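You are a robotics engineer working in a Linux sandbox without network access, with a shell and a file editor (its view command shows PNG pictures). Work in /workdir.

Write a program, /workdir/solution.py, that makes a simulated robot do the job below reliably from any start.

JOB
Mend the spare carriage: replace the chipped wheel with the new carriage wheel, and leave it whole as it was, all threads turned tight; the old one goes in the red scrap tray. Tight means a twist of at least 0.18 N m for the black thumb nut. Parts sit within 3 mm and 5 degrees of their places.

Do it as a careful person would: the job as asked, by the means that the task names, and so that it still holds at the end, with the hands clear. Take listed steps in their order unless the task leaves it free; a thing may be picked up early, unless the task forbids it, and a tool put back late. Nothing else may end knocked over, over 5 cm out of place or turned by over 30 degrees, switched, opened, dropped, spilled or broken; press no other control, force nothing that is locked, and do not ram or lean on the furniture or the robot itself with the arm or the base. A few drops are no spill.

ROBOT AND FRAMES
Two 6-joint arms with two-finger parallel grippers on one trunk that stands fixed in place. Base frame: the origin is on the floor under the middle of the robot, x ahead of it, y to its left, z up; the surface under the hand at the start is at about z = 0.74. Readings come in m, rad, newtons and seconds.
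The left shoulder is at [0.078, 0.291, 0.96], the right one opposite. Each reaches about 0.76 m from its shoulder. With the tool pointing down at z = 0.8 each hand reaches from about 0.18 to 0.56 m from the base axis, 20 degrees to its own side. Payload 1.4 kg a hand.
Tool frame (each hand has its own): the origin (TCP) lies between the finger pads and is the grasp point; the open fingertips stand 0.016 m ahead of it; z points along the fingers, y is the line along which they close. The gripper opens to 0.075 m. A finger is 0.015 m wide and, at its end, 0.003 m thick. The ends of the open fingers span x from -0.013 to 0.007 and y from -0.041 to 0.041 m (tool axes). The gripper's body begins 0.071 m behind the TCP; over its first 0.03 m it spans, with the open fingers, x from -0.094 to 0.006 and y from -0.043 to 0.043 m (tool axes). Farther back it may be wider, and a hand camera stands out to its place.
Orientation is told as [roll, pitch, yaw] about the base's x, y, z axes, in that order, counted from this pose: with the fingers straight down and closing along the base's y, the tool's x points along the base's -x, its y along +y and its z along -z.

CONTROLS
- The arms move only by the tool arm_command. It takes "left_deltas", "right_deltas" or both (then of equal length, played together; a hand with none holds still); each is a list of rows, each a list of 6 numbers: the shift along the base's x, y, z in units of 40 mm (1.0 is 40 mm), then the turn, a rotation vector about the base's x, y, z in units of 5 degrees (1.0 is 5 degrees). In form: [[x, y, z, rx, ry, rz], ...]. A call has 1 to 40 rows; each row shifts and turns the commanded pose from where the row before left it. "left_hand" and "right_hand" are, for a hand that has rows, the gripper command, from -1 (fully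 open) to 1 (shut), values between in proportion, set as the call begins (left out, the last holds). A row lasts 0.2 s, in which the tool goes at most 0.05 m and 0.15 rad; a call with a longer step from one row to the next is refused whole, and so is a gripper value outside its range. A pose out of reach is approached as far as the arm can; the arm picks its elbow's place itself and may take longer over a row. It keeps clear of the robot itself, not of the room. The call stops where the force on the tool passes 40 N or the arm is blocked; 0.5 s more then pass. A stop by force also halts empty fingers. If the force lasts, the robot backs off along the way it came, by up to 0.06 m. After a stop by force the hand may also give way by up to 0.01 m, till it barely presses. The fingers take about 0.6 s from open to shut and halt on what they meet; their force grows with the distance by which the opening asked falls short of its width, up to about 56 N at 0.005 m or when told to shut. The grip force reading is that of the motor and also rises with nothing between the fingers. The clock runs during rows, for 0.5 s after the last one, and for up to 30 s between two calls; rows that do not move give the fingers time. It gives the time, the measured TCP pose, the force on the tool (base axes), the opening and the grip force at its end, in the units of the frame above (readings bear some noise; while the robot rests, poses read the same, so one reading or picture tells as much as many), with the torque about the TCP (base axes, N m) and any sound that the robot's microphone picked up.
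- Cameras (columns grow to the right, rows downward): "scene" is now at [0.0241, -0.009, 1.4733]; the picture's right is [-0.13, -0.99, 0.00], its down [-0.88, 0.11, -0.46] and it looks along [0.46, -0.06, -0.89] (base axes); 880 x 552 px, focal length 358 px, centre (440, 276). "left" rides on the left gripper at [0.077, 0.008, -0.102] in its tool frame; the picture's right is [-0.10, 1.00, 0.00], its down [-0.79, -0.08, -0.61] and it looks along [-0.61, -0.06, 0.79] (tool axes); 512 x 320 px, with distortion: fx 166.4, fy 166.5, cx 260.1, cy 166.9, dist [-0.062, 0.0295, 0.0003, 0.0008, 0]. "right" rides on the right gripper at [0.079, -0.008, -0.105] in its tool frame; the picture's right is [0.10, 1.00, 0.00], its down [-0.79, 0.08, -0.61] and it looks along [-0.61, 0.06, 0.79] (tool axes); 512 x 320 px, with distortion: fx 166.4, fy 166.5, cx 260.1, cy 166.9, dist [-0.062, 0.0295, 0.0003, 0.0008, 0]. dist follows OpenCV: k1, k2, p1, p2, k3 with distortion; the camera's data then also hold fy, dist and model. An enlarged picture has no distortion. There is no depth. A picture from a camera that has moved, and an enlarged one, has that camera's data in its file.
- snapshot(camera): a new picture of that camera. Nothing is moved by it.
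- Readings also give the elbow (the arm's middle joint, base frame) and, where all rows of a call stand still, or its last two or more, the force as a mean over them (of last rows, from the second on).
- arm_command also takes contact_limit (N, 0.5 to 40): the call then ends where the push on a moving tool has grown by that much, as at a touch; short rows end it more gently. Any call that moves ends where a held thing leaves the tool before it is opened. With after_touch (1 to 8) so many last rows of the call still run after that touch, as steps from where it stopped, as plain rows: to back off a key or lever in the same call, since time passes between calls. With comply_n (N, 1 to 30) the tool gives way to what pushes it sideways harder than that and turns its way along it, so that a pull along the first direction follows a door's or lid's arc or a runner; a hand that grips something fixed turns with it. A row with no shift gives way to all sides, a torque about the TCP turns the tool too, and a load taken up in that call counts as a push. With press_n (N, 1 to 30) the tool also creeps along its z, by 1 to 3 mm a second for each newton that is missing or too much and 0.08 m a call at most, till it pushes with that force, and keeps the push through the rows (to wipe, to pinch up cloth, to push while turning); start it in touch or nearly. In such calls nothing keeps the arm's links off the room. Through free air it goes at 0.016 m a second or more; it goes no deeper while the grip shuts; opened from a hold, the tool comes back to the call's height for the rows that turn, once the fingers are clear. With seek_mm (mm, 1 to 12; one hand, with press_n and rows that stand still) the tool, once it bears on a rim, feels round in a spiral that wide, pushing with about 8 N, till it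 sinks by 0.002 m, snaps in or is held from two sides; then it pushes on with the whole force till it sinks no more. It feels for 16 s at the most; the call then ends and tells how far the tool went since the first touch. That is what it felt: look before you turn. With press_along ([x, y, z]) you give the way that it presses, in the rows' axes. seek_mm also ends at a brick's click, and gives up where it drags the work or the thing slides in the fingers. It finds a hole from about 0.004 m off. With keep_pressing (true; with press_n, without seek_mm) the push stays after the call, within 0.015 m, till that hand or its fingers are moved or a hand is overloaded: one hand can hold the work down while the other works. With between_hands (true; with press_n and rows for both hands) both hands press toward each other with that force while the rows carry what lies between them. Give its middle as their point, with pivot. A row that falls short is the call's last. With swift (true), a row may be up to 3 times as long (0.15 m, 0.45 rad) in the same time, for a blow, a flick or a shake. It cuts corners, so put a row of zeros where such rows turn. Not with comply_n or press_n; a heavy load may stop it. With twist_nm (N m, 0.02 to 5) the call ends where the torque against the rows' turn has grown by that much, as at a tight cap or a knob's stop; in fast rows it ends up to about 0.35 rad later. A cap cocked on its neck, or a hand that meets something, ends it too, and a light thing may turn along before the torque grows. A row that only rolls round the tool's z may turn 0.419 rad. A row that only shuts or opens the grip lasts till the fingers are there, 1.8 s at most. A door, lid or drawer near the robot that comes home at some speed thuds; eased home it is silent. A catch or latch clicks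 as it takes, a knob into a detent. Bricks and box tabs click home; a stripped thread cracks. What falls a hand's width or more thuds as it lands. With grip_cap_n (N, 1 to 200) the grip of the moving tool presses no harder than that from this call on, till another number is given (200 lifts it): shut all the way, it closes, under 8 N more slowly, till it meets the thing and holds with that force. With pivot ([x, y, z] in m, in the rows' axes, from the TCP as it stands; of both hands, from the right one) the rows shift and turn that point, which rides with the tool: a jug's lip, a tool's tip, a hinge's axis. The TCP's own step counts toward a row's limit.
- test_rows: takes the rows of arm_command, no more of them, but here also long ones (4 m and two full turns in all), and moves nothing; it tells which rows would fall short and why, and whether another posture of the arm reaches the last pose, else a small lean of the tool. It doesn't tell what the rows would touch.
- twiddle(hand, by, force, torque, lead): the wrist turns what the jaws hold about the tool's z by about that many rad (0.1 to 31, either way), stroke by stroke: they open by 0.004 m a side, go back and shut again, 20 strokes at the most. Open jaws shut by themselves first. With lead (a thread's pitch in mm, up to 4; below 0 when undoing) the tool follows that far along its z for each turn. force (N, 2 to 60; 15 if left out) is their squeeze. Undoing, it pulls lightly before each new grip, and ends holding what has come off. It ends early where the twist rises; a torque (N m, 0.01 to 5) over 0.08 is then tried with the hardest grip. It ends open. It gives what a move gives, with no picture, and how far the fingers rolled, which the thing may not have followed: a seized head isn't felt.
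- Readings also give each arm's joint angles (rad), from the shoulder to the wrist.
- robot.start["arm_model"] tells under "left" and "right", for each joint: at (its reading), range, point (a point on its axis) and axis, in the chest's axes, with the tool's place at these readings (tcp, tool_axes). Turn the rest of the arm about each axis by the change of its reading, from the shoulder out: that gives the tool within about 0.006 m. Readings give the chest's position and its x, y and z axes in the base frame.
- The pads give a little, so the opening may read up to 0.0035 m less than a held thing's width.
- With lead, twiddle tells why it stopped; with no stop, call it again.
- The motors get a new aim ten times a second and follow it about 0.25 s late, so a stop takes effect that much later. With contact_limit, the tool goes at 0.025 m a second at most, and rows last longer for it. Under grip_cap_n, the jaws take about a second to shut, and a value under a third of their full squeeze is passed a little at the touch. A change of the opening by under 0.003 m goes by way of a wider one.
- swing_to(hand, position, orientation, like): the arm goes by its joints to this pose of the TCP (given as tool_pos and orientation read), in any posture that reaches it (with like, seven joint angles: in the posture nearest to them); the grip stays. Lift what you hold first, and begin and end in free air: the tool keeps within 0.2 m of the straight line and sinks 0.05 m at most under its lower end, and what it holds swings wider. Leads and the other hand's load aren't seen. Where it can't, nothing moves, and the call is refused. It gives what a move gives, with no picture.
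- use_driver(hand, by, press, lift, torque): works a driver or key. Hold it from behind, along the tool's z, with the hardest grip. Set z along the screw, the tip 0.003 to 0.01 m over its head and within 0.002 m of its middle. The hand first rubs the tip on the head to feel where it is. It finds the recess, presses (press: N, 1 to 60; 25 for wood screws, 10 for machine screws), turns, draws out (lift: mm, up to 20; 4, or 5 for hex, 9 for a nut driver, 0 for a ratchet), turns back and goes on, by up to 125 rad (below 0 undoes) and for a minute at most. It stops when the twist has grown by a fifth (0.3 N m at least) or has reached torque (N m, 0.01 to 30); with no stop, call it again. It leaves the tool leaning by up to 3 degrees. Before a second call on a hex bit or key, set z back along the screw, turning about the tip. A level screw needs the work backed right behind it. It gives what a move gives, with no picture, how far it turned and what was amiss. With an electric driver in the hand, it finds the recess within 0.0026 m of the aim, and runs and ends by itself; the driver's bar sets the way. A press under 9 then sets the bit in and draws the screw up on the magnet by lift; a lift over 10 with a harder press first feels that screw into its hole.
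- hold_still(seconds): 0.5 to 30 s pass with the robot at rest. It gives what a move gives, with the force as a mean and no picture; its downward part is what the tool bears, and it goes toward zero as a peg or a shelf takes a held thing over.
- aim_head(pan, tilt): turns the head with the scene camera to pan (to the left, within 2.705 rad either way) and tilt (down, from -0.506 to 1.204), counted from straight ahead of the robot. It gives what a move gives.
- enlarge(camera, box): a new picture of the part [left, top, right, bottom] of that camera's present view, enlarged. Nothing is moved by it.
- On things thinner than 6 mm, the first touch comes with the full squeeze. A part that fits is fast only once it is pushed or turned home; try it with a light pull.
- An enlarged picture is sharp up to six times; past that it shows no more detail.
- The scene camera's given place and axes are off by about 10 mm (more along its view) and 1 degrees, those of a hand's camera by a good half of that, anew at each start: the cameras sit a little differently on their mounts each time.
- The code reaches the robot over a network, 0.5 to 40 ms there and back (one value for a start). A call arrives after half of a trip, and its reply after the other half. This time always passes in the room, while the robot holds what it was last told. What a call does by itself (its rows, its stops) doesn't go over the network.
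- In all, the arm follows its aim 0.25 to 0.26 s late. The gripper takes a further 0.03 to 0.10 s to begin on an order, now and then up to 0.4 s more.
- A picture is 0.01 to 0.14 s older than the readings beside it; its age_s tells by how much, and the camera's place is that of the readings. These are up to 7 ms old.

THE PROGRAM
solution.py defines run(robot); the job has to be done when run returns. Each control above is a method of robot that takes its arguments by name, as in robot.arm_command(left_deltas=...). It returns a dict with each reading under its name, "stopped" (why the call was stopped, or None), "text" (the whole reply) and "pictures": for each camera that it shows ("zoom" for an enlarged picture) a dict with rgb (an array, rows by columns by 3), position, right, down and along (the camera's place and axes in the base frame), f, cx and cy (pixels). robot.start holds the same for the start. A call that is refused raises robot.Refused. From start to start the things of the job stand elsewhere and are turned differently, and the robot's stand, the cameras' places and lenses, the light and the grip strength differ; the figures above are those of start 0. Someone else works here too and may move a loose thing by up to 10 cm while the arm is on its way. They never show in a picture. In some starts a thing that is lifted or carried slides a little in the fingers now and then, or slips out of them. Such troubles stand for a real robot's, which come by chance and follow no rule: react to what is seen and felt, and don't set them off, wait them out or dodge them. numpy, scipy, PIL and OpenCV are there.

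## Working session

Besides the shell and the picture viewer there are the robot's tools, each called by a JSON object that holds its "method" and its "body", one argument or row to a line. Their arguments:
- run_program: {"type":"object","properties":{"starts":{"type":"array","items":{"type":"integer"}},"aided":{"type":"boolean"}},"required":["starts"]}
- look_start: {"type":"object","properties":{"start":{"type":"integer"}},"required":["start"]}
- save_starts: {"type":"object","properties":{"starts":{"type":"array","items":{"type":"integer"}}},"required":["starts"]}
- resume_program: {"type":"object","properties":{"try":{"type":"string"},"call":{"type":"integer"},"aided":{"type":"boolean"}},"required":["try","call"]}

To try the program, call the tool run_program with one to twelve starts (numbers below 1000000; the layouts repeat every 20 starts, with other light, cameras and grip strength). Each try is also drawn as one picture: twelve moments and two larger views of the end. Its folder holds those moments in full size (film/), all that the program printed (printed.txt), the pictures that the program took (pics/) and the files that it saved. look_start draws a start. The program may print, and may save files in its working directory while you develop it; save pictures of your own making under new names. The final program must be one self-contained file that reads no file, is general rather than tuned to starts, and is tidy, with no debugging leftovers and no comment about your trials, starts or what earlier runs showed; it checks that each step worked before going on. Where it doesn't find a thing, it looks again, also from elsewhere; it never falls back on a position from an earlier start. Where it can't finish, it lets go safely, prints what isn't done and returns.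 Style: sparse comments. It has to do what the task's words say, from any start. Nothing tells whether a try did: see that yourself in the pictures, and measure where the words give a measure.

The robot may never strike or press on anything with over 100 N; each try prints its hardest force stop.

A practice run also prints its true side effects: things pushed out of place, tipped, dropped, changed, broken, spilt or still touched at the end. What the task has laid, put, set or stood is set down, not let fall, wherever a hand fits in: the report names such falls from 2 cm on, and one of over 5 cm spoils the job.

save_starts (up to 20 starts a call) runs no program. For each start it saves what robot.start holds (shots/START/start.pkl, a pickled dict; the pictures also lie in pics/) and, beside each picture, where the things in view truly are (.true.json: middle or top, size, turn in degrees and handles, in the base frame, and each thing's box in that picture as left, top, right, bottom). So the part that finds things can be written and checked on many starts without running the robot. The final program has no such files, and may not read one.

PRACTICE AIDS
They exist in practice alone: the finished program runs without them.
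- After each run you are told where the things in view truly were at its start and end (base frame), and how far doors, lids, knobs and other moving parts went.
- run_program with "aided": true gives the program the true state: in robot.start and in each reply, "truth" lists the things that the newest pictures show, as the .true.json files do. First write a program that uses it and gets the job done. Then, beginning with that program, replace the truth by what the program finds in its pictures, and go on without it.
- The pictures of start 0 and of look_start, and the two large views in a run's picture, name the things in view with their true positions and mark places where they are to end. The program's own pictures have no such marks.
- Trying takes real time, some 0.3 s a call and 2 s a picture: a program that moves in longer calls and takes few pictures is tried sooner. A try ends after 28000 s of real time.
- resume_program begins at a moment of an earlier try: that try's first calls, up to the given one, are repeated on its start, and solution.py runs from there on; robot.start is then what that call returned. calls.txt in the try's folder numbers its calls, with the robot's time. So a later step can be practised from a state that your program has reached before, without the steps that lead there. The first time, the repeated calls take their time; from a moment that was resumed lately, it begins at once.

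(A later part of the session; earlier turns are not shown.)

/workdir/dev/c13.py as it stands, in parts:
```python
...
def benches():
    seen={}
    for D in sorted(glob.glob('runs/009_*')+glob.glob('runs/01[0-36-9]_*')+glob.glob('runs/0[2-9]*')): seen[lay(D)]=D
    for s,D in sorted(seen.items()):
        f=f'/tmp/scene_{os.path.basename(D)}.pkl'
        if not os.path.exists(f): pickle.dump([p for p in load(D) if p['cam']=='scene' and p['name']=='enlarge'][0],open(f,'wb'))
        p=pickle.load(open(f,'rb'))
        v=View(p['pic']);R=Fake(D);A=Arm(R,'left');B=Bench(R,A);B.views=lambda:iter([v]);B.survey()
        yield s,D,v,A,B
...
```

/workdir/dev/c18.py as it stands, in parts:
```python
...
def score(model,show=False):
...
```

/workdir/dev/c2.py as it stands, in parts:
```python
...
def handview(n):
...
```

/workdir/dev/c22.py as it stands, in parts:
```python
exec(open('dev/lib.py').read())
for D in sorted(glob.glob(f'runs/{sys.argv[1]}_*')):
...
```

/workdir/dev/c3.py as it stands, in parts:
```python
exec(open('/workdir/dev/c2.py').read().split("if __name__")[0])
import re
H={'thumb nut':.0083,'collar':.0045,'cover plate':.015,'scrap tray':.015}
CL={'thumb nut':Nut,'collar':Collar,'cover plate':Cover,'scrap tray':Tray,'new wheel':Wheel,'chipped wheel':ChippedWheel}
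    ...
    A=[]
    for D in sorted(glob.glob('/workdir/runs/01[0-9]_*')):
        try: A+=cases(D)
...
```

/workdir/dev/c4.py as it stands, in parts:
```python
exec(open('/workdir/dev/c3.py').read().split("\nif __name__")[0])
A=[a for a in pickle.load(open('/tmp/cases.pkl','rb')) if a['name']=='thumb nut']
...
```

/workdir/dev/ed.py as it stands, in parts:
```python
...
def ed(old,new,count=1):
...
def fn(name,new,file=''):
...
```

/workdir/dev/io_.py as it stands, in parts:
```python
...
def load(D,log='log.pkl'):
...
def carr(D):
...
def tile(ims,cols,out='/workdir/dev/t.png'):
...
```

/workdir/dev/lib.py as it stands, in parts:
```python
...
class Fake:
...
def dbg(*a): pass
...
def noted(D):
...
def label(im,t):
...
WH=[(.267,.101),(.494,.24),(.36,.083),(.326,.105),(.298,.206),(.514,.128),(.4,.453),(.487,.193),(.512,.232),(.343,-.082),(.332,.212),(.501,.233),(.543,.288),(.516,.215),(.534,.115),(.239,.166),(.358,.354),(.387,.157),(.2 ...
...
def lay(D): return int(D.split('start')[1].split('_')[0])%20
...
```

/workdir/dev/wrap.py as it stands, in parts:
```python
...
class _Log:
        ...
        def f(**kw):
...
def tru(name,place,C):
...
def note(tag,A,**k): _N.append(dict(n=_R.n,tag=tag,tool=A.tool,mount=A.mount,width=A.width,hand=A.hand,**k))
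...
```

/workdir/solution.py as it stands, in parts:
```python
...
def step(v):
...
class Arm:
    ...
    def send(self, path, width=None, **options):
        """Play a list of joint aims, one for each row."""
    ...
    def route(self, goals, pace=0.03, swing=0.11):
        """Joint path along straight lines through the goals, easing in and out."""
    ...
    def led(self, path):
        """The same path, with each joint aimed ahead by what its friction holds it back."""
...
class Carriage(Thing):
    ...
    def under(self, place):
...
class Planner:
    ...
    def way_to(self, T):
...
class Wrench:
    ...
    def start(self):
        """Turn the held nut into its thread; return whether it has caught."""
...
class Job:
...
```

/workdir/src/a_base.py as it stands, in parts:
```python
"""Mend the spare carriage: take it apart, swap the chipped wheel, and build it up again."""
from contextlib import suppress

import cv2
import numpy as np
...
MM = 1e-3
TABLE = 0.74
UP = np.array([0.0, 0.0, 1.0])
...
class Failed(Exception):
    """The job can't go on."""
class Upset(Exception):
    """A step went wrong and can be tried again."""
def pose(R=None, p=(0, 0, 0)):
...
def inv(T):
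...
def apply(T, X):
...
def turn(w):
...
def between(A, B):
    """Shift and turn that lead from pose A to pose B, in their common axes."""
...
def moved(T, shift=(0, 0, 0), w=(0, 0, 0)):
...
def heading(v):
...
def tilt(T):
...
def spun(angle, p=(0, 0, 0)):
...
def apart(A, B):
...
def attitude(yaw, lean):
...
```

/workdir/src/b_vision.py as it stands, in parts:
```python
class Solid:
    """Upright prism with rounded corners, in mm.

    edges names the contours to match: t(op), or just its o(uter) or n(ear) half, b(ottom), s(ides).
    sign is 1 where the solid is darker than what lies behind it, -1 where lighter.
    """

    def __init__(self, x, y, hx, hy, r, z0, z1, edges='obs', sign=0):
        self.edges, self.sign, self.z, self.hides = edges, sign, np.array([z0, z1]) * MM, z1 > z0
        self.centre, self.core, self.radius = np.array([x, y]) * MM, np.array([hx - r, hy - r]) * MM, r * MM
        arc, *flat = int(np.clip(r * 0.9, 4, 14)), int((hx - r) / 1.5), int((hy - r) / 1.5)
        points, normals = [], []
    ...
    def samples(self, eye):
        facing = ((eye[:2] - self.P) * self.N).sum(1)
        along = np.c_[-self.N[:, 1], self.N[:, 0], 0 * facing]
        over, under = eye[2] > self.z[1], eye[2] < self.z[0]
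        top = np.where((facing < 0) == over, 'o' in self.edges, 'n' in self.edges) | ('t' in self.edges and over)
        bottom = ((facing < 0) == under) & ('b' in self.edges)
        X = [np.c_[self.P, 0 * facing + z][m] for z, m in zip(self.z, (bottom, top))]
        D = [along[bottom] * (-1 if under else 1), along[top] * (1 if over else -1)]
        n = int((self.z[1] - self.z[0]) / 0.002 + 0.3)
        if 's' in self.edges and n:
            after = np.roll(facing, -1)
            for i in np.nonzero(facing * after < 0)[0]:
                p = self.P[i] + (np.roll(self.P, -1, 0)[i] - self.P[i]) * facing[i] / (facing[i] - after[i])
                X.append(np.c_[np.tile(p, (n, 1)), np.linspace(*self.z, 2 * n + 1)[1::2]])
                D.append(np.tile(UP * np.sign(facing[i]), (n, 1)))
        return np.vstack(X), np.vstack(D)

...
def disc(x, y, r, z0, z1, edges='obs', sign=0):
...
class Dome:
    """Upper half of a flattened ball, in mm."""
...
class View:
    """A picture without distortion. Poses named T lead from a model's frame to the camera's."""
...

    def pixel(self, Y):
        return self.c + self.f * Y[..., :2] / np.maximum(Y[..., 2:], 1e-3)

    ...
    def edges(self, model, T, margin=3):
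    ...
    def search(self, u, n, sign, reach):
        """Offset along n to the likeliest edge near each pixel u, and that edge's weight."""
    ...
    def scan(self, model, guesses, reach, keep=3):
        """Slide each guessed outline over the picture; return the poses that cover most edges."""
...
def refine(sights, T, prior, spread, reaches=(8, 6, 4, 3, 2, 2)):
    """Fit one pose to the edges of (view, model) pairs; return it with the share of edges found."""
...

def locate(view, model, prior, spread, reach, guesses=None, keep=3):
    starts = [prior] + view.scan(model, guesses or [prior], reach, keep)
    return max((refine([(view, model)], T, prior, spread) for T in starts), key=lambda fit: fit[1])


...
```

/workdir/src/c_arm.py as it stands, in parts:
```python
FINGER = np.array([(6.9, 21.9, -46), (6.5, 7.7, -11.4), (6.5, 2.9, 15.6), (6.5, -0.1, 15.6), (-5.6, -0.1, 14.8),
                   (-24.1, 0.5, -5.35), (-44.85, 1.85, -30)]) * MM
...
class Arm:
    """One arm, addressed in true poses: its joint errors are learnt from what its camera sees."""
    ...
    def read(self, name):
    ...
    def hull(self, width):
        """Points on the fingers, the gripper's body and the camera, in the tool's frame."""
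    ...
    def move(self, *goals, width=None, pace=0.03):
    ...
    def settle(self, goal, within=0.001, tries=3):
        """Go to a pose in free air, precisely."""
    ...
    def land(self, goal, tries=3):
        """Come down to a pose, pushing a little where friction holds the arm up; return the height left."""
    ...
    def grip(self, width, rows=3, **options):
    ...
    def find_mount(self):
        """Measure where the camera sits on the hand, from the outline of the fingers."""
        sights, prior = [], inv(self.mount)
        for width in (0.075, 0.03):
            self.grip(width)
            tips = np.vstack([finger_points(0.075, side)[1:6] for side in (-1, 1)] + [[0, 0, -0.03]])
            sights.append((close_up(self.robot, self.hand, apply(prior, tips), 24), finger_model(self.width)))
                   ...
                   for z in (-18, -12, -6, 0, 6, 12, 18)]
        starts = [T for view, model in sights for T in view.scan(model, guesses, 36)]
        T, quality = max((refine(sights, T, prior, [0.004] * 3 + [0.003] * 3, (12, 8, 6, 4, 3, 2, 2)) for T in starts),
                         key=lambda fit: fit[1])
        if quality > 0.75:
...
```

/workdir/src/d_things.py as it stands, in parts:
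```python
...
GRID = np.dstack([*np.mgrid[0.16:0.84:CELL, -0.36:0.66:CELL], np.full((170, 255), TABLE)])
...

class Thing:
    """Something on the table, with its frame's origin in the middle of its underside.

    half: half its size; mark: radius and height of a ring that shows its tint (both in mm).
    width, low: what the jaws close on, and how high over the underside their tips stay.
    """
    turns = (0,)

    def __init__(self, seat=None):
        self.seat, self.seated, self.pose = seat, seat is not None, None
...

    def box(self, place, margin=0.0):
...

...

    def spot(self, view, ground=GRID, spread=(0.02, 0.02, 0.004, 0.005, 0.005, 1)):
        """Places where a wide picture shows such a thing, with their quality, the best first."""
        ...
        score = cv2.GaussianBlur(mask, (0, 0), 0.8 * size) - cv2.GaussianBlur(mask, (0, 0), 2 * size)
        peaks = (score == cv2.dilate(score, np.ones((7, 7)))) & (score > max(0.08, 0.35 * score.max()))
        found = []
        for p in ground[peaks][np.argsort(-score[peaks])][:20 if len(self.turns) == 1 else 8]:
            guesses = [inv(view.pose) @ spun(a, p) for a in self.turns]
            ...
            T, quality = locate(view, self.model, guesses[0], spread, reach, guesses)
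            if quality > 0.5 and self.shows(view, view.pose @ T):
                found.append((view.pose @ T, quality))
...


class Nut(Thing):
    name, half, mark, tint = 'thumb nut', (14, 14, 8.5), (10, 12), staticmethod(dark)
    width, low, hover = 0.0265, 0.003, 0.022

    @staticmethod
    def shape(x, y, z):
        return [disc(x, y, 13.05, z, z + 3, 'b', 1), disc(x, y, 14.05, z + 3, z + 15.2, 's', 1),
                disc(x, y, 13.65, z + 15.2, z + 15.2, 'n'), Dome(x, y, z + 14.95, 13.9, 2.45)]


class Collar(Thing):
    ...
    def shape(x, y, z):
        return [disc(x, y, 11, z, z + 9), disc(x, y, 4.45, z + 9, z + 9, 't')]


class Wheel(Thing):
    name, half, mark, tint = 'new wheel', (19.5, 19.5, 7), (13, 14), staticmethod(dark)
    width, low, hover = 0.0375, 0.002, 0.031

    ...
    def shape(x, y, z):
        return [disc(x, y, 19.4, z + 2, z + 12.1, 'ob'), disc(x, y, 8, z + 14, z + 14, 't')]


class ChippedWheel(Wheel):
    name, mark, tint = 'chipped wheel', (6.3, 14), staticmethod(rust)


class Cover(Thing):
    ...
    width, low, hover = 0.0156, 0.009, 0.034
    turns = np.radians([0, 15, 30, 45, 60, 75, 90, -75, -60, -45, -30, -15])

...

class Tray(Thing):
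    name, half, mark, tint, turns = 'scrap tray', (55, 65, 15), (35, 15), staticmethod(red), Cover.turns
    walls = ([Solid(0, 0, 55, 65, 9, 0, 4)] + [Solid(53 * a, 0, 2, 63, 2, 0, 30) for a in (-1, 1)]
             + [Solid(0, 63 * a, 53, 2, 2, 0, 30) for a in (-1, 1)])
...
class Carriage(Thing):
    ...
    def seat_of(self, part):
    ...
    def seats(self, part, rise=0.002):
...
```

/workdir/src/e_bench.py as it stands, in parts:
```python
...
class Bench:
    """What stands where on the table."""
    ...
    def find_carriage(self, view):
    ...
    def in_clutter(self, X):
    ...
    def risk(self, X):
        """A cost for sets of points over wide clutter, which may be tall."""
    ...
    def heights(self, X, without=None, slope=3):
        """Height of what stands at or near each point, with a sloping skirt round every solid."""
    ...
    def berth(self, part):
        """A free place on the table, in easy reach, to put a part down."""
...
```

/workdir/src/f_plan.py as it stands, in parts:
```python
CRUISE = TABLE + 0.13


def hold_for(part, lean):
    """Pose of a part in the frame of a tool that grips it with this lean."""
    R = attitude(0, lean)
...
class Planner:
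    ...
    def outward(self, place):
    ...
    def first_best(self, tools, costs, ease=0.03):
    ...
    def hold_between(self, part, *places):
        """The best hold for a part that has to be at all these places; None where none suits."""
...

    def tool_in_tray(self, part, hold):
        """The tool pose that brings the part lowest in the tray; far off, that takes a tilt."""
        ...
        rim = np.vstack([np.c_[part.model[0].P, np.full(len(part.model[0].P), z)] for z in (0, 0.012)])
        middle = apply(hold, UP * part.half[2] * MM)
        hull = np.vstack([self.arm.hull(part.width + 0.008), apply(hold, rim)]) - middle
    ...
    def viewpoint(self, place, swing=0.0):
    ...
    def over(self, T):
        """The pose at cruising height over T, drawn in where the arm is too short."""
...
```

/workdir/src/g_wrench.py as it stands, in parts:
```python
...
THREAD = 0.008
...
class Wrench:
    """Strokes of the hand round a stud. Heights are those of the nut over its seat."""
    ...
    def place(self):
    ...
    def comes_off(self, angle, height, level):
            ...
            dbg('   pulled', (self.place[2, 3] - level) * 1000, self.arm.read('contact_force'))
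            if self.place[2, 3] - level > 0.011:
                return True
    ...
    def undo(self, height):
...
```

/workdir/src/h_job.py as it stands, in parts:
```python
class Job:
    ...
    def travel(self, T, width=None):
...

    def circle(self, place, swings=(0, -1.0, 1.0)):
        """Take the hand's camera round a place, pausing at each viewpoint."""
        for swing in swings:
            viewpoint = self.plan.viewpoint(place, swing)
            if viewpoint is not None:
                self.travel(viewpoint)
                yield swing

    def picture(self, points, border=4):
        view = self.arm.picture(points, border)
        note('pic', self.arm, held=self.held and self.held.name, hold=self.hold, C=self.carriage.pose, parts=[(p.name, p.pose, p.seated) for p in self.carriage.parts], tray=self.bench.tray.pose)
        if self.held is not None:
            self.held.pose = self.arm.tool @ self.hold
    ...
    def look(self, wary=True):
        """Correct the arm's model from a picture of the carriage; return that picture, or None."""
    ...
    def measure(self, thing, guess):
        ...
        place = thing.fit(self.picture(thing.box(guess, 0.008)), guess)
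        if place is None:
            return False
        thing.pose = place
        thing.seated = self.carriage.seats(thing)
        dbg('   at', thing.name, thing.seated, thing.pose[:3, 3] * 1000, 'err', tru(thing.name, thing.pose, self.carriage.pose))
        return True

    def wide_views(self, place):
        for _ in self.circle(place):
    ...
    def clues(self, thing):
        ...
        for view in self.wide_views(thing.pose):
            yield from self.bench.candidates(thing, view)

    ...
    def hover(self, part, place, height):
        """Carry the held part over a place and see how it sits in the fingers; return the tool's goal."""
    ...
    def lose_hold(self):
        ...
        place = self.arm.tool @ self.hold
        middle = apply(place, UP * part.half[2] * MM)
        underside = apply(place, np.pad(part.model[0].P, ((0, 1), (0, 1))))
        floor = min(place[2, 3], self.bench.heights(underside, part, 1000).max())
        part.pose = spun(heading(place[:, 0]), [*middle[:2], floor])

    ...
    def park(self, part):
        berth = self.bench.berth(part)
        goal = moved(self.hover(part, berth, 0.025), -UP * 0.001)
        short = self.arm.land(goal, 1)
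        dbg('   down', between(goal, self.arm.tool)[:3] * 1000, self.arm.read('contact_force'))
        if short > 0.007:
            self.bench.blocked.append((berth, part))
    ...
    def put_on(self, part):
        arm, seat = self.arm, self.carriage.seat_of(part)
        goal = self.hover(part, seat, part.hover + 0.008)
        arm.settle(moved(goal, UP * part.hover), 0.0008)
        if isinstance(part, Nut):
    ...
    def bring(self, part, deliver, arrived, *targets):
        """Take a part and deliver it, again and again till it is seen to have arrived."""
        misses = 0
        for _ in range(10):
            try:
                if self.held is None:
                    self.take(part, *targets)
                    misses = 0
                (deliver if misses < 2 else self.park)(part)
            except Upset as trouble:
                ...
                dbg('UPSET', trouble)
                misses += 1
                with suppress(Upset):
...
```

```bash
cd /workdir && cp -r src /tmp/src_017 && python3 - <<'E'
exec(open('dev/ed.py').read())
ed("edges names the contours to match: t(op), or just its o(uter) or n(ear) half, b(ottom), s(ides).","edges names the contours to match: t(op, or the face in sight), its o(uter) or n(ear) half, b(ottom), s(ides).")
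ed("bottom = ((facing < 0) == under) & ('b' in self.edges)","bottom = ((facing < 0) == under) & ('b' in self.edges) | ('t' in self.edges and under)")
ed('''    def pixel(self, Y):''','''    def shrunk(self, k):
        small = copy(self)
        small.img = cv2.resize(self.img, None, fx=1 / k, fy=1 / k, interpolation=cv2.INTER_AREA)
        small.size, small.f, small.c = self.size // k, self.f / k, (self.c + 0.5) / k - 0.5
        small.mask, small.channels = self.mask[k // 2::k, k // 2::k], None
        return small

    def pixel(self, Y):''')
ed("from contextlib import suppress\n","from contextlib import suppress\nfrom copy import copy\n")
fn('dark','''
def bright(r, g, b):
    return np.nan_to_num(np.log((r + g + b) / 3 + 0.05))


def dark(r, g, b):
    return np.clip(-1.5 * bright(r, g, b), -0.3, 1) * ((r < 1.25 * b + 0.02) & (b < 1.5 * r + 0.02))
''')
ed('''    turns = (0,)

''','''    turns, lies = (0,), (0.3, 0.6, 0.9, 1.25, np.pi / 2)

''')
ed('''their tips stay.
''','''their tips stay.
    turns, lies: the headings and tilts that a search tries.
''')
fn('shows','''
    def middle(self, place):
        return apply(place, UP * self.half[2] * MM)

    def stature(self, lie):
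        """Height of the middle over the floor at a tilt."""
        return (self.half[1] * np.sin(lie) + self.half[2] * abs(np.cos(lie))) * MM

    def shows(self, view, place):
        tints = view.tints(ring(place, *self.mark))
        return self.tint(*tints).sum() > 0.35 * np.isfinite(tints[0]).sum()
''')
ed('''class Thing:''','''def ring(place, r, z):
    return apply(place, [np.array([r * np.cos(a), r * np.sin(a), z]) * MM for a in range(44)])


class Thing:''')
fn('fit','''
    def tumbles(self, place):
        floor = self.middle(place) - UP * self.stature(tilt(place))
        yaws = [0] if len(self.turns) == 1 else heading(place[:, 0]) + np.arange(-2, 3) * 0.17
        for lie, way, yaw in product(self.lies, np.arange(18) * np.pi / 9, yaws):
            R = turn(turn(UP * way) @ [lie, 0, 0]) @ turn(UP * yaw)
            yield pose(R, floor + UP * self.stature(lie) - R[:, 2] * self.half[2] * MM)

    def fit_tumbled(self, view, guess):
        small, spread = view.shrunk(3), [0.015] * 3 + [0.2] * 3
        guesses = [moved(T, T[:3, 3] * k) for T in inv(view.pose) @ list(self.tumbles(guess)) for k in (-0.09, 0, 0.09)]
        starts = small.scan(self.model, guesses, min(small.f * 0.024 / abs(guesses[0][2, 3]), 36), 24)
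        rough = sorted((refine([(small, self.model)], T, T, spread, (4, 3, 2)) for T in starts), key=lambda fit: -fit[1])
        return best_of(refine([(view, self.model)], T, T, spread) for T, _ in rough[:12])

    def fit(self, view, guess, held=False):
        """The pose near a guess at which a close picture shows this thing, or None."""
        prior, spread = inv(view.pose) @ guess, [0.004 if held else 0.01] * 3
        guesses = [moved(prior @ spun(a), prior[:3, 3] * k) for k in (-0.08, -0.04, 0, 0.04, 0.08)
                   for a in ((0,) if len(self.turns) == 1 else (-0.12, 0, 0.12))]
        reach = min(view.f * 0.013 / abs(prior[2, 3]), 90)
        T, quality = locate(view, self.model, prior, spread + [0.003, 0.003, 0.2], reach, guesses)
        tilted = refine([(view, self.model)], T, prior, spread + [0.2] * 3, (14, 10, 8, 6, 4, 3, 2, 2))
        if max(quality, tilted[1]) < 0.78 and not held:
            tilted = best_of([tilted, self.fit_tumbled(view, guess)])
        if tilted[1] > quality + 0.12:
            T, quality = tilted
        dbg('   fit', self.name, round(quality, 2), between(guess, view.pose @ T) * 1000, self.shows(view, view.pose @ T))
        return view.pose @ T if quality > (0.58 if self.shows(view, view.pose @ T) else 0.75) else None
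''','d')
ed("from copy import copy\n","from copy import copy\nfrom itertools import product\n")
ed('''def locate(''','''def best_of(fits):
    return max(fits, key=lambda fit: fit[1], default=(None, 0.0))


def locate(''')
ed("return max((refine([(view, model)], T, prior, spread) for T in starts), key=lambda fit: fit[1])","return best_of(refine([(view, model)], T, prior, spread) for T in starts)")
ed('''        T, quality = max((refine(sights, T, prior, [0.004] * 3 + [0.003] * 3, (12, 8, 6, 4, 3, 2, 2)) for T in starts),
                         key=lambda fit: fit[1])''','''        T, quality = best_of(refine(sights, T, prior, [0.004] * 3 + [0.003] * 3, (12, 8, 6, 4, 3, 2, 2)) for T in starts)''')
ed('''    width, low, hover = 0.0265, 0.003, 0.022
''','''    width, low, hover, lies = 0.0265, 0.003, 0.022, Thing.lies + (2.0, 2.6, np.pi)
''')
ed("Dome(x, y, z + 14.95, 13.9, 2.45)]","Dome(x, y, z + 14.95, 13.9, 2.45),\n                disc(x, y, 4.2, z, z + 3, 't', 1)]")
ed("disc(x, y, 4.45, z + 9, z + 9, 't')","disc(x, y, 4.45, z, z + 9, 't')")
ed('''disc(x, y, 8, z + 14, z + 14, 't')]
''','''disc(x, y, 8, z, z + 14, 't')]

    def shows(self, view, place):
        hub, tyre = (view.tints(ring(place, r, 14)) for r in (6, 13))
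        return (hub > 1.6 * tyre).sum() > 0.35 * np.isfinite(hub + tyre).sum()
''')
ed("(19.5, 19.5, 7), (13, 14), staticmethod(dark)","(19.5, 19.5, 7), (6, 14), staticmethod(bright)")
ed("name, mark, tint = 'chipped wheel', (6.3, 14), staticmethod(rust)","name, tint, shows = 'chipped wheel', staticmethod(rust), Thing.shows")
ed('''            if self.place[2, 3] - level > 0.011:''','''            if self.place[2, 3] - level + MM * self.arm.read('contact_force')[2] > 0.008:''')
E
cat > dev/c21.py <<'E'
exec(open('dev/lib.py').read())
out=[];seen=set()
for D in sorted(glob.glob('runs/01[0-9]_*')+glob.glob('runs/0[2-9]*')):
    if D[14:] in seen: continue
    try: P=load(D)
    except Exception: continue
    F=Fake(D);p=[p for p in P if p['cam']=='scene' and p['n']<8]
    if not p: continue
    seen.add(D[14:]);v=View(p[0]['pic']);B=Bench(F,Arm(F,'left'))
    if not B.find_carriage(v): print(D,'no carriage');continue
    C=carr(D);o=[]
    for pl,q in B.spare.spot(v):
        t=(C@inv(B.carriage.pose)@pl)[:2,3];ok=np.linalg.norm(t-WH[lay(D)])<.015
        o.append(f"{'*' if ok else ''}{q*100:.0f}")
    m=bright(*v.tints(GRID+UP*.014)).astype(np.float32);size=7/4
    sc=cv2.GaussianBlur(m,(0,0),.8*size)-cv2.GaussianBlur(m,(0,0),2*size);pk=(sc==cv2.dilate(sc,np.ones((7,7))))
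    w=apply(B.carriage.pose@inv(C),[*WH[lay(D)],.74]);s=sc[np.linalg.norm(GRID-w,axis=2)<.012].max()
    out.append(f"{D[14:]}: {' '.join(o)} s{s:.2f}/{sc.max():.2f} #{(sc[pk]>s).sum()}")
print('; '.join(out).replace('0.','.'))
E
python3 dev/c21.py
```

```text
0: 71 56 s.10/.48 #110; 14: 77 69 64 s.21/.31 #22; 15:  s.16/.34 #64; 17: 74 74 61 s.21/.34 #20; 18: *100 64 52 s.28/.57 #7; 2: 60 50 s.19/.42 #29; 4: *100 67 64 s.23/.35 #18; 20: 50 s.17/.48 #59; 21: *100 70 62 61 s.34/.34 #0; 23: 70 51 s.19/.39 #49; 24: *100 67 51 s.29/.38 #6; 25: *98 s.29/.79 #5; 27: *100 s.30/.37 #3; 5: 61 s.20/.54 #28; 11: 58 57 s.10/.36 #94; 12:  s.14/.38 #62; 13: 58 58 s.12/.31 #73; 16: *100 68 65 51 s.25/.36 #7; 19: *100 63 s.24/.51 #10; 6: *100 69 56 52 s.23/.60 #18; 9: 62 60 s.09/.36 #115; 28: *100 67 s.27/.64 #8; 29: 56 51 s.05/.42 #150; 30: 61 61 61 59 55 55 s.13/.38 #77; 31: *100 70 s.24/.60 #11; 32:  s.19/.58 #36; 33: *100 61 61 s.27/.35 #4; 34: 65 59 53 s.22/.40 #23; 35:  s-.07/.38 #287; 36: 59 59 57 50 s.18/.58 #45; 37: 56 53 51 50 s.18/.37 #33; 38:  s.10/.75 #106; 39: 61 53 s.22/.68 #18
```

```bash
cd /workdir && python3 - <<'E'
exec(open('dev/ed.py').read())
ed("(19.5, 19.5, 7), (6, 14), staticmethod(bright)","(19.5, 19.5, 7), (13, 14), staticmethod(dark)")
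ed("name, tint, shows = 'chipped wheel', staticmethod(rust), Thing.shows","name, mark, tint, shows = 'chipped wheel', (6.3, 14), staticmethod(rust), Thing.shows")
ed('''def bright(r, g, b):
    return np.nan_to_num(np.log((r + g + b) / 3 + 0.05))


''','')
fn('dark','''
def dark(r, g, b):
    grey = (r < 1.25 * b + 0.02) & (b < 1.5 * r + 0.02)
    return np.where(grey, np.clip(2.6 - 0.8 * (r + g + b), 0, 1), 0)
''')
E
sed -i 's/m=bright(/m=dark(/; s#size=7/4#size=13/4#' dev/c21.py; python3 dev/c21.py
```

```text
0: *100 s.28/.51 #22; 14: *100 s.33/.52 #15; 15: *100 s.33/.52 #14; 17: *100 s.30/.54 #19; 18: *100 s.38/.57 #9; 2: *100 *100 s.31/.50 #17; 4: *100 71 s.37/.52 #8; 20: *100 *100 s.24/.51 #26; 21: *100 s.39/.51 #5; 23: *100 74 s.41/.52 #6; 24: *100 71 65 53 s.38/.53 #9; 25: *96 s.23/.47 #27; 27: *100 s.29/.50 #22; 5: *100 s.40/.57 #6; 11: *100 s.40/.51 #4; 12: *100 63 62 s.36/.51 #9; 13: *100 60 s.38/.53 #9; 16: *100 57 s.41/.53 #5; 19: *100 51 s.29/.52 #20; 6: *100 67 62 s.38/.53 #8; 9: *100 67 61 s.39/.52 #6; 28: *100 s.36/.53 #12; 29: *100 s.39/.53 #4; 30: *100 55 54 s.41/.51 #5; 31: *100 s.35/.57 #8; 32: *99 57 s.36/.49 #11; 33: *100 s.41/.52 #3; 34: *100 64 s.37/.52 #10; 35: *100 s.40/.51 #6; 36: *100 s.34/.55 #13; 37: *100 s.33/.52 #14; 38: *100 70 s.37/.51 #7; 39: *100 s.31/.52 #11
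```

```bash
cd /workdir && python3 - <<'E'
exec(open('dev/ed.py').read())
ed("np.clip(2.6 - 0.8 * (r + g + b), 0, 1)","np.clip(1.8 - 0.53 * (r + g + b), 0, 1)")
ed("(score > max(0.08, 0.35 * score.max()))","(score > max(0.08, 0.25 * score.max()))")
ed("[:20 if len(self.turns) == 1 else 8]","[:60 if len(self.turns) == 1 else 8]")
E
python3 dev/c21.py
```

```text
0: *100 65 s.29/.50 #14; 14: *100 76 s.30/.52 #17; 15: *100 63 s.30/.51 #13; 17: *100 61 s.29/.53 #14; 18: *100 54 s.34/.56 #9; 2: *100 s.30/.49 #12; 4: *100 72 71 s.33/.51 #8; 20: *100 *100 69 55 50 s.25/.50 #15; 21: *100 69 66 s.33/.51 #8; 23: *100 75 68 s.39/.51 #4; 24: *100 73 66 65 62 62 s.32/.52 #11; 25: *96 s.23/.47 #19; 27: *100 s.27/.49 #21; 5: *100 77 62 61 s.36/.56 #8; 11: *100 66 53 s.35/.51 #5; 12: *100 64 63 62 s.32/.51 #10; 13: *100 65 60 s.34/.53 #12; 16: *100 66 51 s.35/.52 #6; 19: *100 62 51 s.25/.52 #19; 6: *100 67 62 59 s.32/.52 #9; 9: *100 67 62 61 60 58 s.36/.51 #7; 28: *100 68 s.29/.52 #15; 29: *100 85 60 59 56 51 s.37/.53 #4; 30: *100 61 61 54 52 s.33/.50 #11; 31: *100 70 70 s.31/.57 #8; 32: *99 57 s.32/.48 #8; 33: *100 61 s.34/.51 #9; 34: *100 65 64 60 54 s.31/.51 #11; 35: *100 61 61 60 52 s.38/.51 #8; 36: *100 62 s.29/.55 #11; 37: *100 62 61 59 50 s.29/.52 #15; 38: *100 70 63 61 s.34/.50 #7; 39: *100 63 60 s.29/.51 #12
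```

```bash
cd /workdir && python3 - <<'E'
exec(open('dev/ed.py').read())
ed('''CRUISE = TABLE + 0.13
''','''CRUISE = TABLE + 0.13
LYING = 0.95
''')
fn('hold_for','''
def hold_for(low, lean):
    """Pose of an upright part in the frame of a tool that grips it this low and with this lean."""
    R = attitude(0, lean)
    p = -R @ [0, 0, 0.008]
    p[2] = low - (FINGER[3:5] @ R[2]).min()
    return inv(pose(R, p))
''')
ed("hold_for(part, lean)\n","hold_for(part.low, lean)\n")
fn('tool_at','''
    def tool_at(self, part, place, hold, spins=None):
        """Cost and pose of the best way round to have the part at this place."""
        if spins is None:
            spins = [0] if isinstance(part, Cover) else self.outward(place) - heading(place[:, 0]) + np.arange(-8, 9) * 0.24
        tools = np.array([place @ spun(a) @ inv(hold) for a in spins])
        X = np.array([apply(T, self.arm.hull(part.width + 0.016)) for T in tools])
        crowding = np.maximum((self.bench.heights(X, part) - X[..., 2]).max(1), 0)
        return self.first_best(tools, 2 * crowding + self.bench.risk(X) + 0.001 * (spins - np.mean(spins)) ** 2)
''')
ed('''    def tool_in_tray(''','''    def grasp(self, part, *targets):
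        """The tool's pose to take a part with, and the hold to carry it by."""
        for places in (targets, [self.bench.berth(part)]):
            hold = self.hold_between(part, part.pose, *places)
            if hold is not None:
                return self.tool_at(part, part.pose, hold)[1], hold
        raise Failed(f'the hand does not get at the {part.name}')

    def righting(self, part):
        """The same for a part on its rim or head: taken with one lean and set down with the other, it tips over."""
        lie = tilt(part.pose)
        place = spun(heading(-part.pose[:, 2]), part.middle(part.pose) - UP * part.stature(lie))
        low, spins = part.stature(lie) - 0.007, np.arange(0, 6, 0.5 if lie > 2.7 else 6)
        (_, grasp), lean = min(((self.tool_at(part, place, hold_for(low, lean), spins + np.pi * (lean < 0)), lean)
                                for lean in (0.56, -0.56)), key=lambda way: way[0][0])
        if grasp is None:
            raise Failed(f'the hand does not get at the {part.name}')
        return grasp, hold_for(part.stature(lie - 1.2) - 0.006, -1.15 * lean)

    def tool_in_tray(''')
fn('take','''
    def take(self, part, grasp, hold):
        arm, expected = self.arm, part.pose
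        axis = UP if tilt(expected) > LYING else expected[:3, 2]
        self.travel(moved(grasp, axis * 0.036), part.width + 0.018)
        if not self.measure(part, expected) or (np.abs(between(expected, part.pose)) > [0.01] * 3 + [0.4] * 3).any():
            raise Upset(f'the {part.name} has moved')
        grasp = part.pose @ inv(expected) @ grasp
        arm.settle(moved(grasp, axis * 0.015), tries=2)
        short = arm.land(grasp)
        dbg('   landed', between(grasp, arm.tool)[:3] * 1000, arm.read('contact_force'))
        if short < 0.004:
            if isinstance(part, Nut) and self.carriage.seats(part, THREAD + 0.002):
                seat = self.carriage.seat_of(part)
                grasp = Wrench(arm, seat, hold).undo(max(part.pose[2, 3] - seat[2, 3], 0))
            else:
                arm.grip(0, 4)
                hold = inv(arm.tool) @ grasp @ hold
                hold[1, 3] = 0
        dbg('   gripped', arm.width)
        if short >= 0.004 or abs(arm.width - part.width) > 0.003:
            self.plan.shunned.append(grasp)
            raise Upset(f'the fingers missed the {part.name}')
        part.seated = False
        arm.move(moved(grasp, UP * 0.045), pace=0.006)
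        self.held, self.hold = part, hold
''')
fn('hover','''
    def carry(self, part, place, height):
        """Take the held part over a place; return the tool's pose that sets it down there."""
        goal = self.plan.tool_at(part, place, self.hold)[1]
        if goal is None:
            raise Upset(f'the {part.name} needs another grip')
        self.travel(moved(goal, UP * height))
        return goal

    def check_hold(self, part):
        expected = self.arm.tool @ self.hold
        seen = part.fit(self.arm.picture(part.box(expected, 0.005)), expected, held=True)
        note('held', self.arm, held=part.name, hold=self.hold)
        if seen is not None:
            dbg('   in hand err', tru(part.name, seen, self.carriage.pose))
            self.hold = inv(self.arm.tool) @ seen
''')
ed("self.hover(part, berth, 0.025)","self.carry(part, berth, 0.025)")
ed("if short > 0.007:","if short > 0.007 + 0.002 * len(self.bench.blocked):")
ed('''        goal = self.hover(part, seat, part.hover + 0.008)
''','''        goal = self.carry(part, seat, part.hover + 0.008)
        target = goal @ self.hold
        arm.settle(moved(goal, UP * (part.hover + 0.008)), tries=1)
        self.look()
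        self.check_hold(part)
        goal = target @ inv(self.hold)
''')
ed('''                    self.take(part, *targets)
                    misses = 0
                (deliver if misses < 2 else self.park)(part)''','''                    lying = tilt(part.pose) > LYING
                    self.take(part, *(self.plan.righting(part) if lying else self.plan.grasp(part, *targets)))
                    tries = 0 if lying else 2
                (deliver if tries > 0 else self.park)(part)''')
ed("        misses = 0\n        for _","        for _")
ed("misses += 1","tries -= 1")
ed('''has arrived."""
''' if 0 else '''seen to have arrived."""
''','''seen to have arrived."""
        tries = 0
''')
ed('''        if place is None:
            return False
        thing.pose = place''','''        if place is None or self.bench.other_at(thing, place):
            return False
        thing.pose = place''')
fn('candidates','''
    def other_at(self, thing, place):
        return any(part is not thing and part.shape is thing.shape and apart(part.pose, place) < 1.3 * MM * thing.half[0]
                   for part in self.carriage.parts)

    def candidates(self, thing, view):
        """Places where a wide picture may show a thing that has strayed."""
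        ground = np.dstack([GRID[..., :2], self.heights(GRID, thing, 1000)])
        found = sorted(thing.spot(view, ground, least=0.35), key=lambda fit: 1.5 * apart(fit[0], thing.pose) - fit[1])
        places = [place for place, _ in found if self.in_clutter(place[:3, 3]) < 0.015 and not self.other_at(thing, place)]
        return [place @ spun(np.pi * (place[:, 0] @ thing.pose[:, 0] < 0)) for place in places[:2]]
''')
ed("spread=(0.02, 0.02, 0.004, 0.005, 0.005, 1)):","spread=(0.02, 0.02, 0.004, 0.005, 0.005, 1), least=0.5):")
ed("if quality > 0.5 and self.shows","if quality > least and self.shows")
fn('circle','''
    def circle(self, place, swings=(0, -1.0, 1.0)):
        """Take the hand's camera round a place, pausing at each viewpoint that it gets to."""
        for swing in swings:
            try:
                self.travel(self.plan.viewpoint(place, swing))
            except Upset:
                if self.held is not None:
                    raise
            else:
                yield swing
''')
ed('''                return T
        return None
''','''                return T
        raise Upset('a place is out of sight')
''')
ed("middle = apply(place, UP * part.half[2] * MM)\n        underside","underside")
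ed("[*middle[:2], floor]","[*part.middle(place)[:2], floor]")
ed("middle = apply(hold, UP * part.half[2] * MM)","middle = part.middle(hold)")
ed("    turns = np.radians(","    lies, turns = (0.15, 0.3, 0.45, 0.6, 0.8), np.radians(")
ed("    walls = ([Solid","    lies = ()\n    walls = ([Solid")
ed("if max(quality, tilted[1]) < 0.78 and not held:","if max(quality, tilted[1]) < 0.78 and self.lies and not held:")
E
cat > dev/c23.py <<'E'
exec(open('/workdir/dev/c3.py').read().split("\nif __name__")[0])
import time
ims=[];Q=[]
def dbg(*a): Q.append(a[2])
for a in sys.argv[2:]:
  D,ns=a.split(':');D='/workdir/runs/'+D;N={n['n']:n for n in noted(D)};C=[n['C'] for n in N.values() if 'C' in n][0]
  for k in ns.split(','):
    n=N[int(k)];v=handview(n);name=[c for c in CL if sys.argv[1] in c][0];th=CL[name]()
    T=[t for t in n['truth'] if sys.argv[1] in t['name']];f=lambda t:apply(C@inv(carr(D)),t['centre'])
    t=min(T,key=lambda t:np.linalg.norm(v.pixel(apply(inv(v.pose),f(t)))-v.size/2))
    g=spun(heading(C[:,0]),f(t)-UP*th.stature(np.radians(t['tilt']))+[.004,.004,0]);t0=time.time()
    p=th.fit(v,g);im=np.clip(255*(v.rgb/255.)**.6,0,255).astype(np.uint8)
    if p is not None:
        X,u,nn,s=v.edges(th.model,inv(v.pose)@p);off,w=v.search(u,nn,s,2)
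        for uu,o,ww in zip(u,off,w): cv2.circle(im,tuple(int(a) for a in uu.round()),1,(0,255,0) if abs(o)<1.2 and ww>.5 else (255,255,0) if abs(o)<1.2 else (255,0,0),-1)
    print(k,Q[-1],t['tilt'],None if p is None else (round(np.degrees(tilt(p))),round(np.degrees(heading(p[:,2]))),((th.middle(p)-f(t))*1000).round()),f'{time.time()-t0:.1f}s')
    ims.append(label(im,k))
tile(ims,3)
E
python3 dev/c23.py nut 017_start37:122,124,128,138,147,153,157,178,180
```

```text
122 0.98 90 (90, 22, array([-1.,  3., -3.])) 0.6s
124 0.58 90 (9, 128, array([-5.,  2., -1.])) 0.5s
128 0.44 90 None 0.6s
138 1.0 90 (90, 21, array([-1.,  0., -2.])) 0.6s
147 0.55 90 None 0.6s
153 0.56 90 None 0.6s
157 0.55 90 None 0.6s
178 0.59 90 (13, 172, array([-5.,  3.,  1.])) 0.6s
180 0.96 90 (90, 21, array([-1.,  3., -1.])) 0.6s
```

View /workdir/dev/t.png

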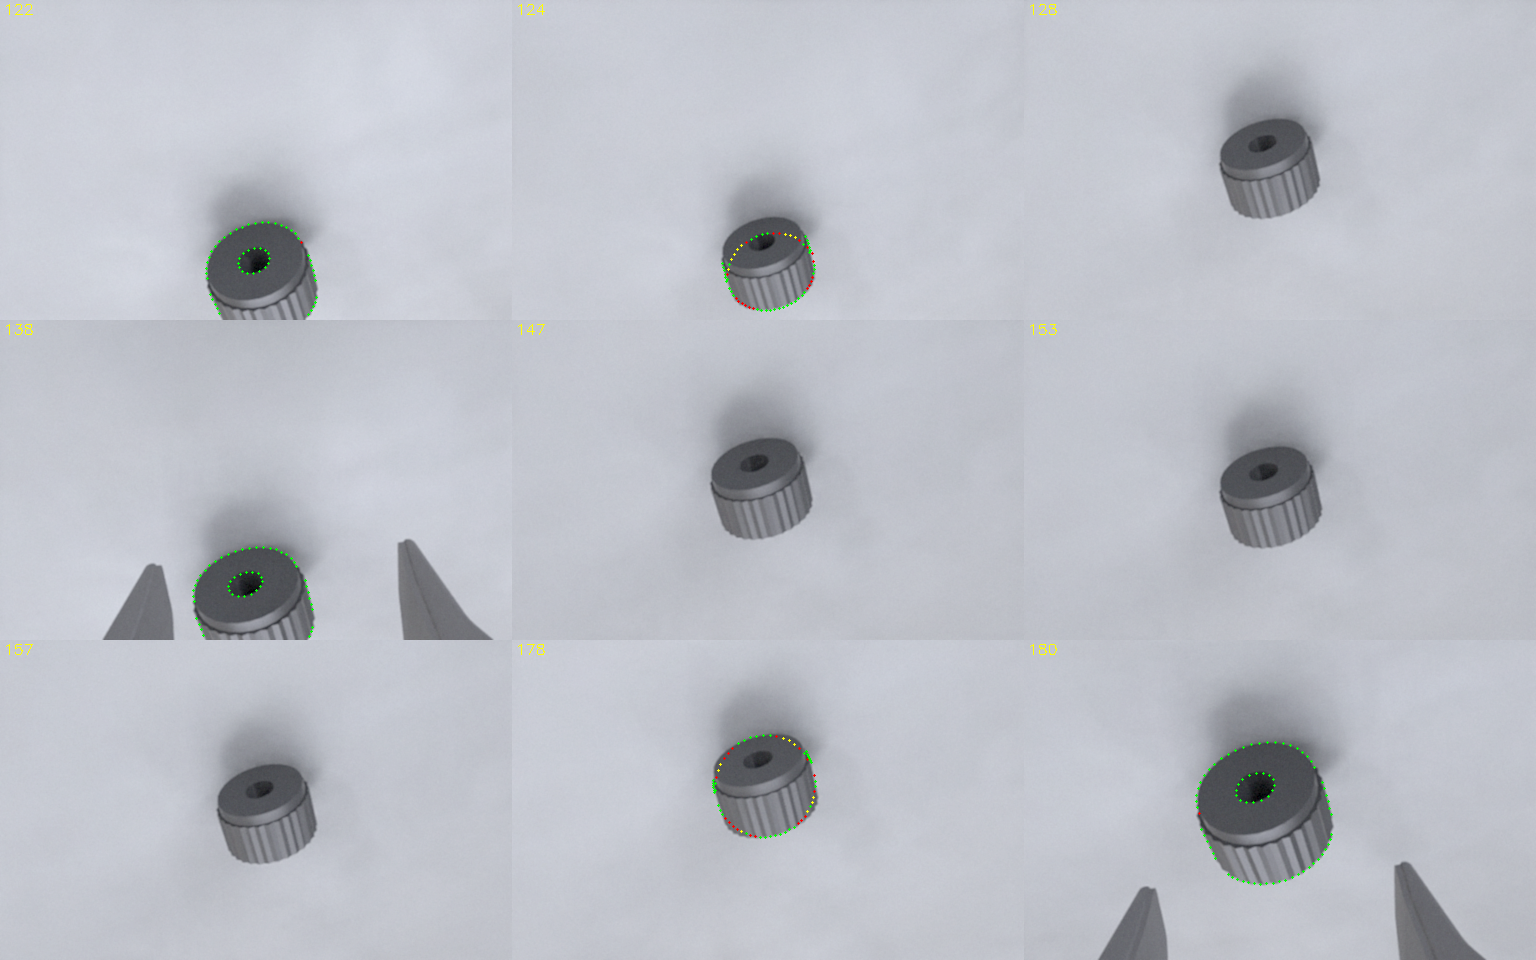

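```bash
cd /workdir && python3 - <<'E'
exec(open('dev/ed.py').read())
fn('fit_tumbled','''
    def fit_tumbled(self, view, guess):
        guesses = [moved(T, T[:3, 3] * k) for T in inv(view.pose) @ list(self.tumbles(guess)) for k in (-0.07, 0, 0.07)]
        scale, spread = view.f / abs(guesses[1][2, 3]), [0.015] * 3 + [0.2] * 3
        small = view.shrunk(int(np.clip(scale * self.half[1] * MM / 28, 1, 4)))
        starts = small.scan(self.model, guesses, min(0.024 * scale * small.f / view.f, 54), 60)
        return best_of(refine([(view, self.model)], refine([(small, self.model)], T, T, spread, (5, 3))[0], T, spread)
                       for T in starts)
''')
E
python3 dev/c23.py nut 017_start37:122,124,128,138,147,153,157,178,180
```

```text
122 0.98 90 (90, 22, array([-1.,  3., -3.])) 1.1s
124 0.99 90 (90, 21, array([-3.,  3., -2.])) 1.1s
128 1.0 90 (90, 21, array([-3.,  2., -2.])) 1.1s
138 1.0 90 (90, 21, array([-1.,  0., -2.])) 1.1s
147 1.0 90 (90, 21, array([-1.,  1., -0.])) 1.1s
153 0.99 90 (90, 21, array([-1.,  1., -1.])) 1.1s
157 0.99 90 (90, 21, array([-1.,  3., -0.])) 1.1s
178 1.0 90 (90, 21, array([-2.,  4., -1.])) 1.1s
180 0.99 90 (90, 21, array([-1.,  3., -1.])) 1.0s
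```

```bash
cd /workdir && cat > dev/inject.py <<'E'

_travel=Job.travel
_S=dict(rng=None,done=set())
P_DROP,P_TILT=0.65,0.5
def _inj(self,T,width=None):
    A=self.arm
    if _S['rng'] is None: _S['rng']=np.random.default_rng(int(A.robot.start['pictures']['scene']['rgb'].sum())+SEED)
    rng=_S['rng']
    if self.held is not None:
        key=(id(self.held),bool(self.carriage.under(T)))
        if key not in _S['done']:
            _S['done'].add(key)
            if rng.random()<(.95 if isinstance(self.held,Cover) else P_DROP):
                path=A.led(A.route([*self.plan.way_to(T),T]))
                A.send(path[:int(len(path)*rng.uniform(.15,.95))]);here=A.tool;w=A.width;ang=0
                if not isinstance(self.held,Cover) and apart(here,self.carriage.pose)>.15 and rng.random()<P_TILT:
                    ang=rng.uniform(.7,1.1)
                    with suppress(Upset): A.move(moved(here@step([0,0,0,0,0,rng.uniform(-1,1)])@step([0,0,0,0,-ang,0]),UP*(TABLE+.1-here[2,3])))
                A.grip(w+.012,2);A.grip(0,2)
                if ang: A.move(here)
                dbg('UPSET INJECT',self.held.name,round(ang,2),apply(inv(self.carriage.pose),here[:3,3])*1000)
                raise Upset('injected')
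    _travel(self,T,width)
Job.travel=_inj
E
cat > dev/build.sh <<'E'
#!/bin/bash
cd /workdir
if [ "$1" = final ]; then cat src/*.py | grep -vE '^\s*(dbg|note)\(' > solution.py
elif [ "$1" = inject ]; then (cat src/*.py dev/wrap.py dev/inject.py; echo "SEED=$2"; echo "def print(*a,file=None,_p=print): file and _p(*a,file=file)") > solution.py
else cat src/*.py dev/wrap.py > solution.py; fi
python3 -c "import ast;ast.parse(open('solution.py').read())" && wc -l solution.py
E
bash dev/build.sh inject 1; python3 -m pyflakes solution.py 2>&1 | head
```

```text
1488 solution.py
python3.13: No module named pyflakes
```

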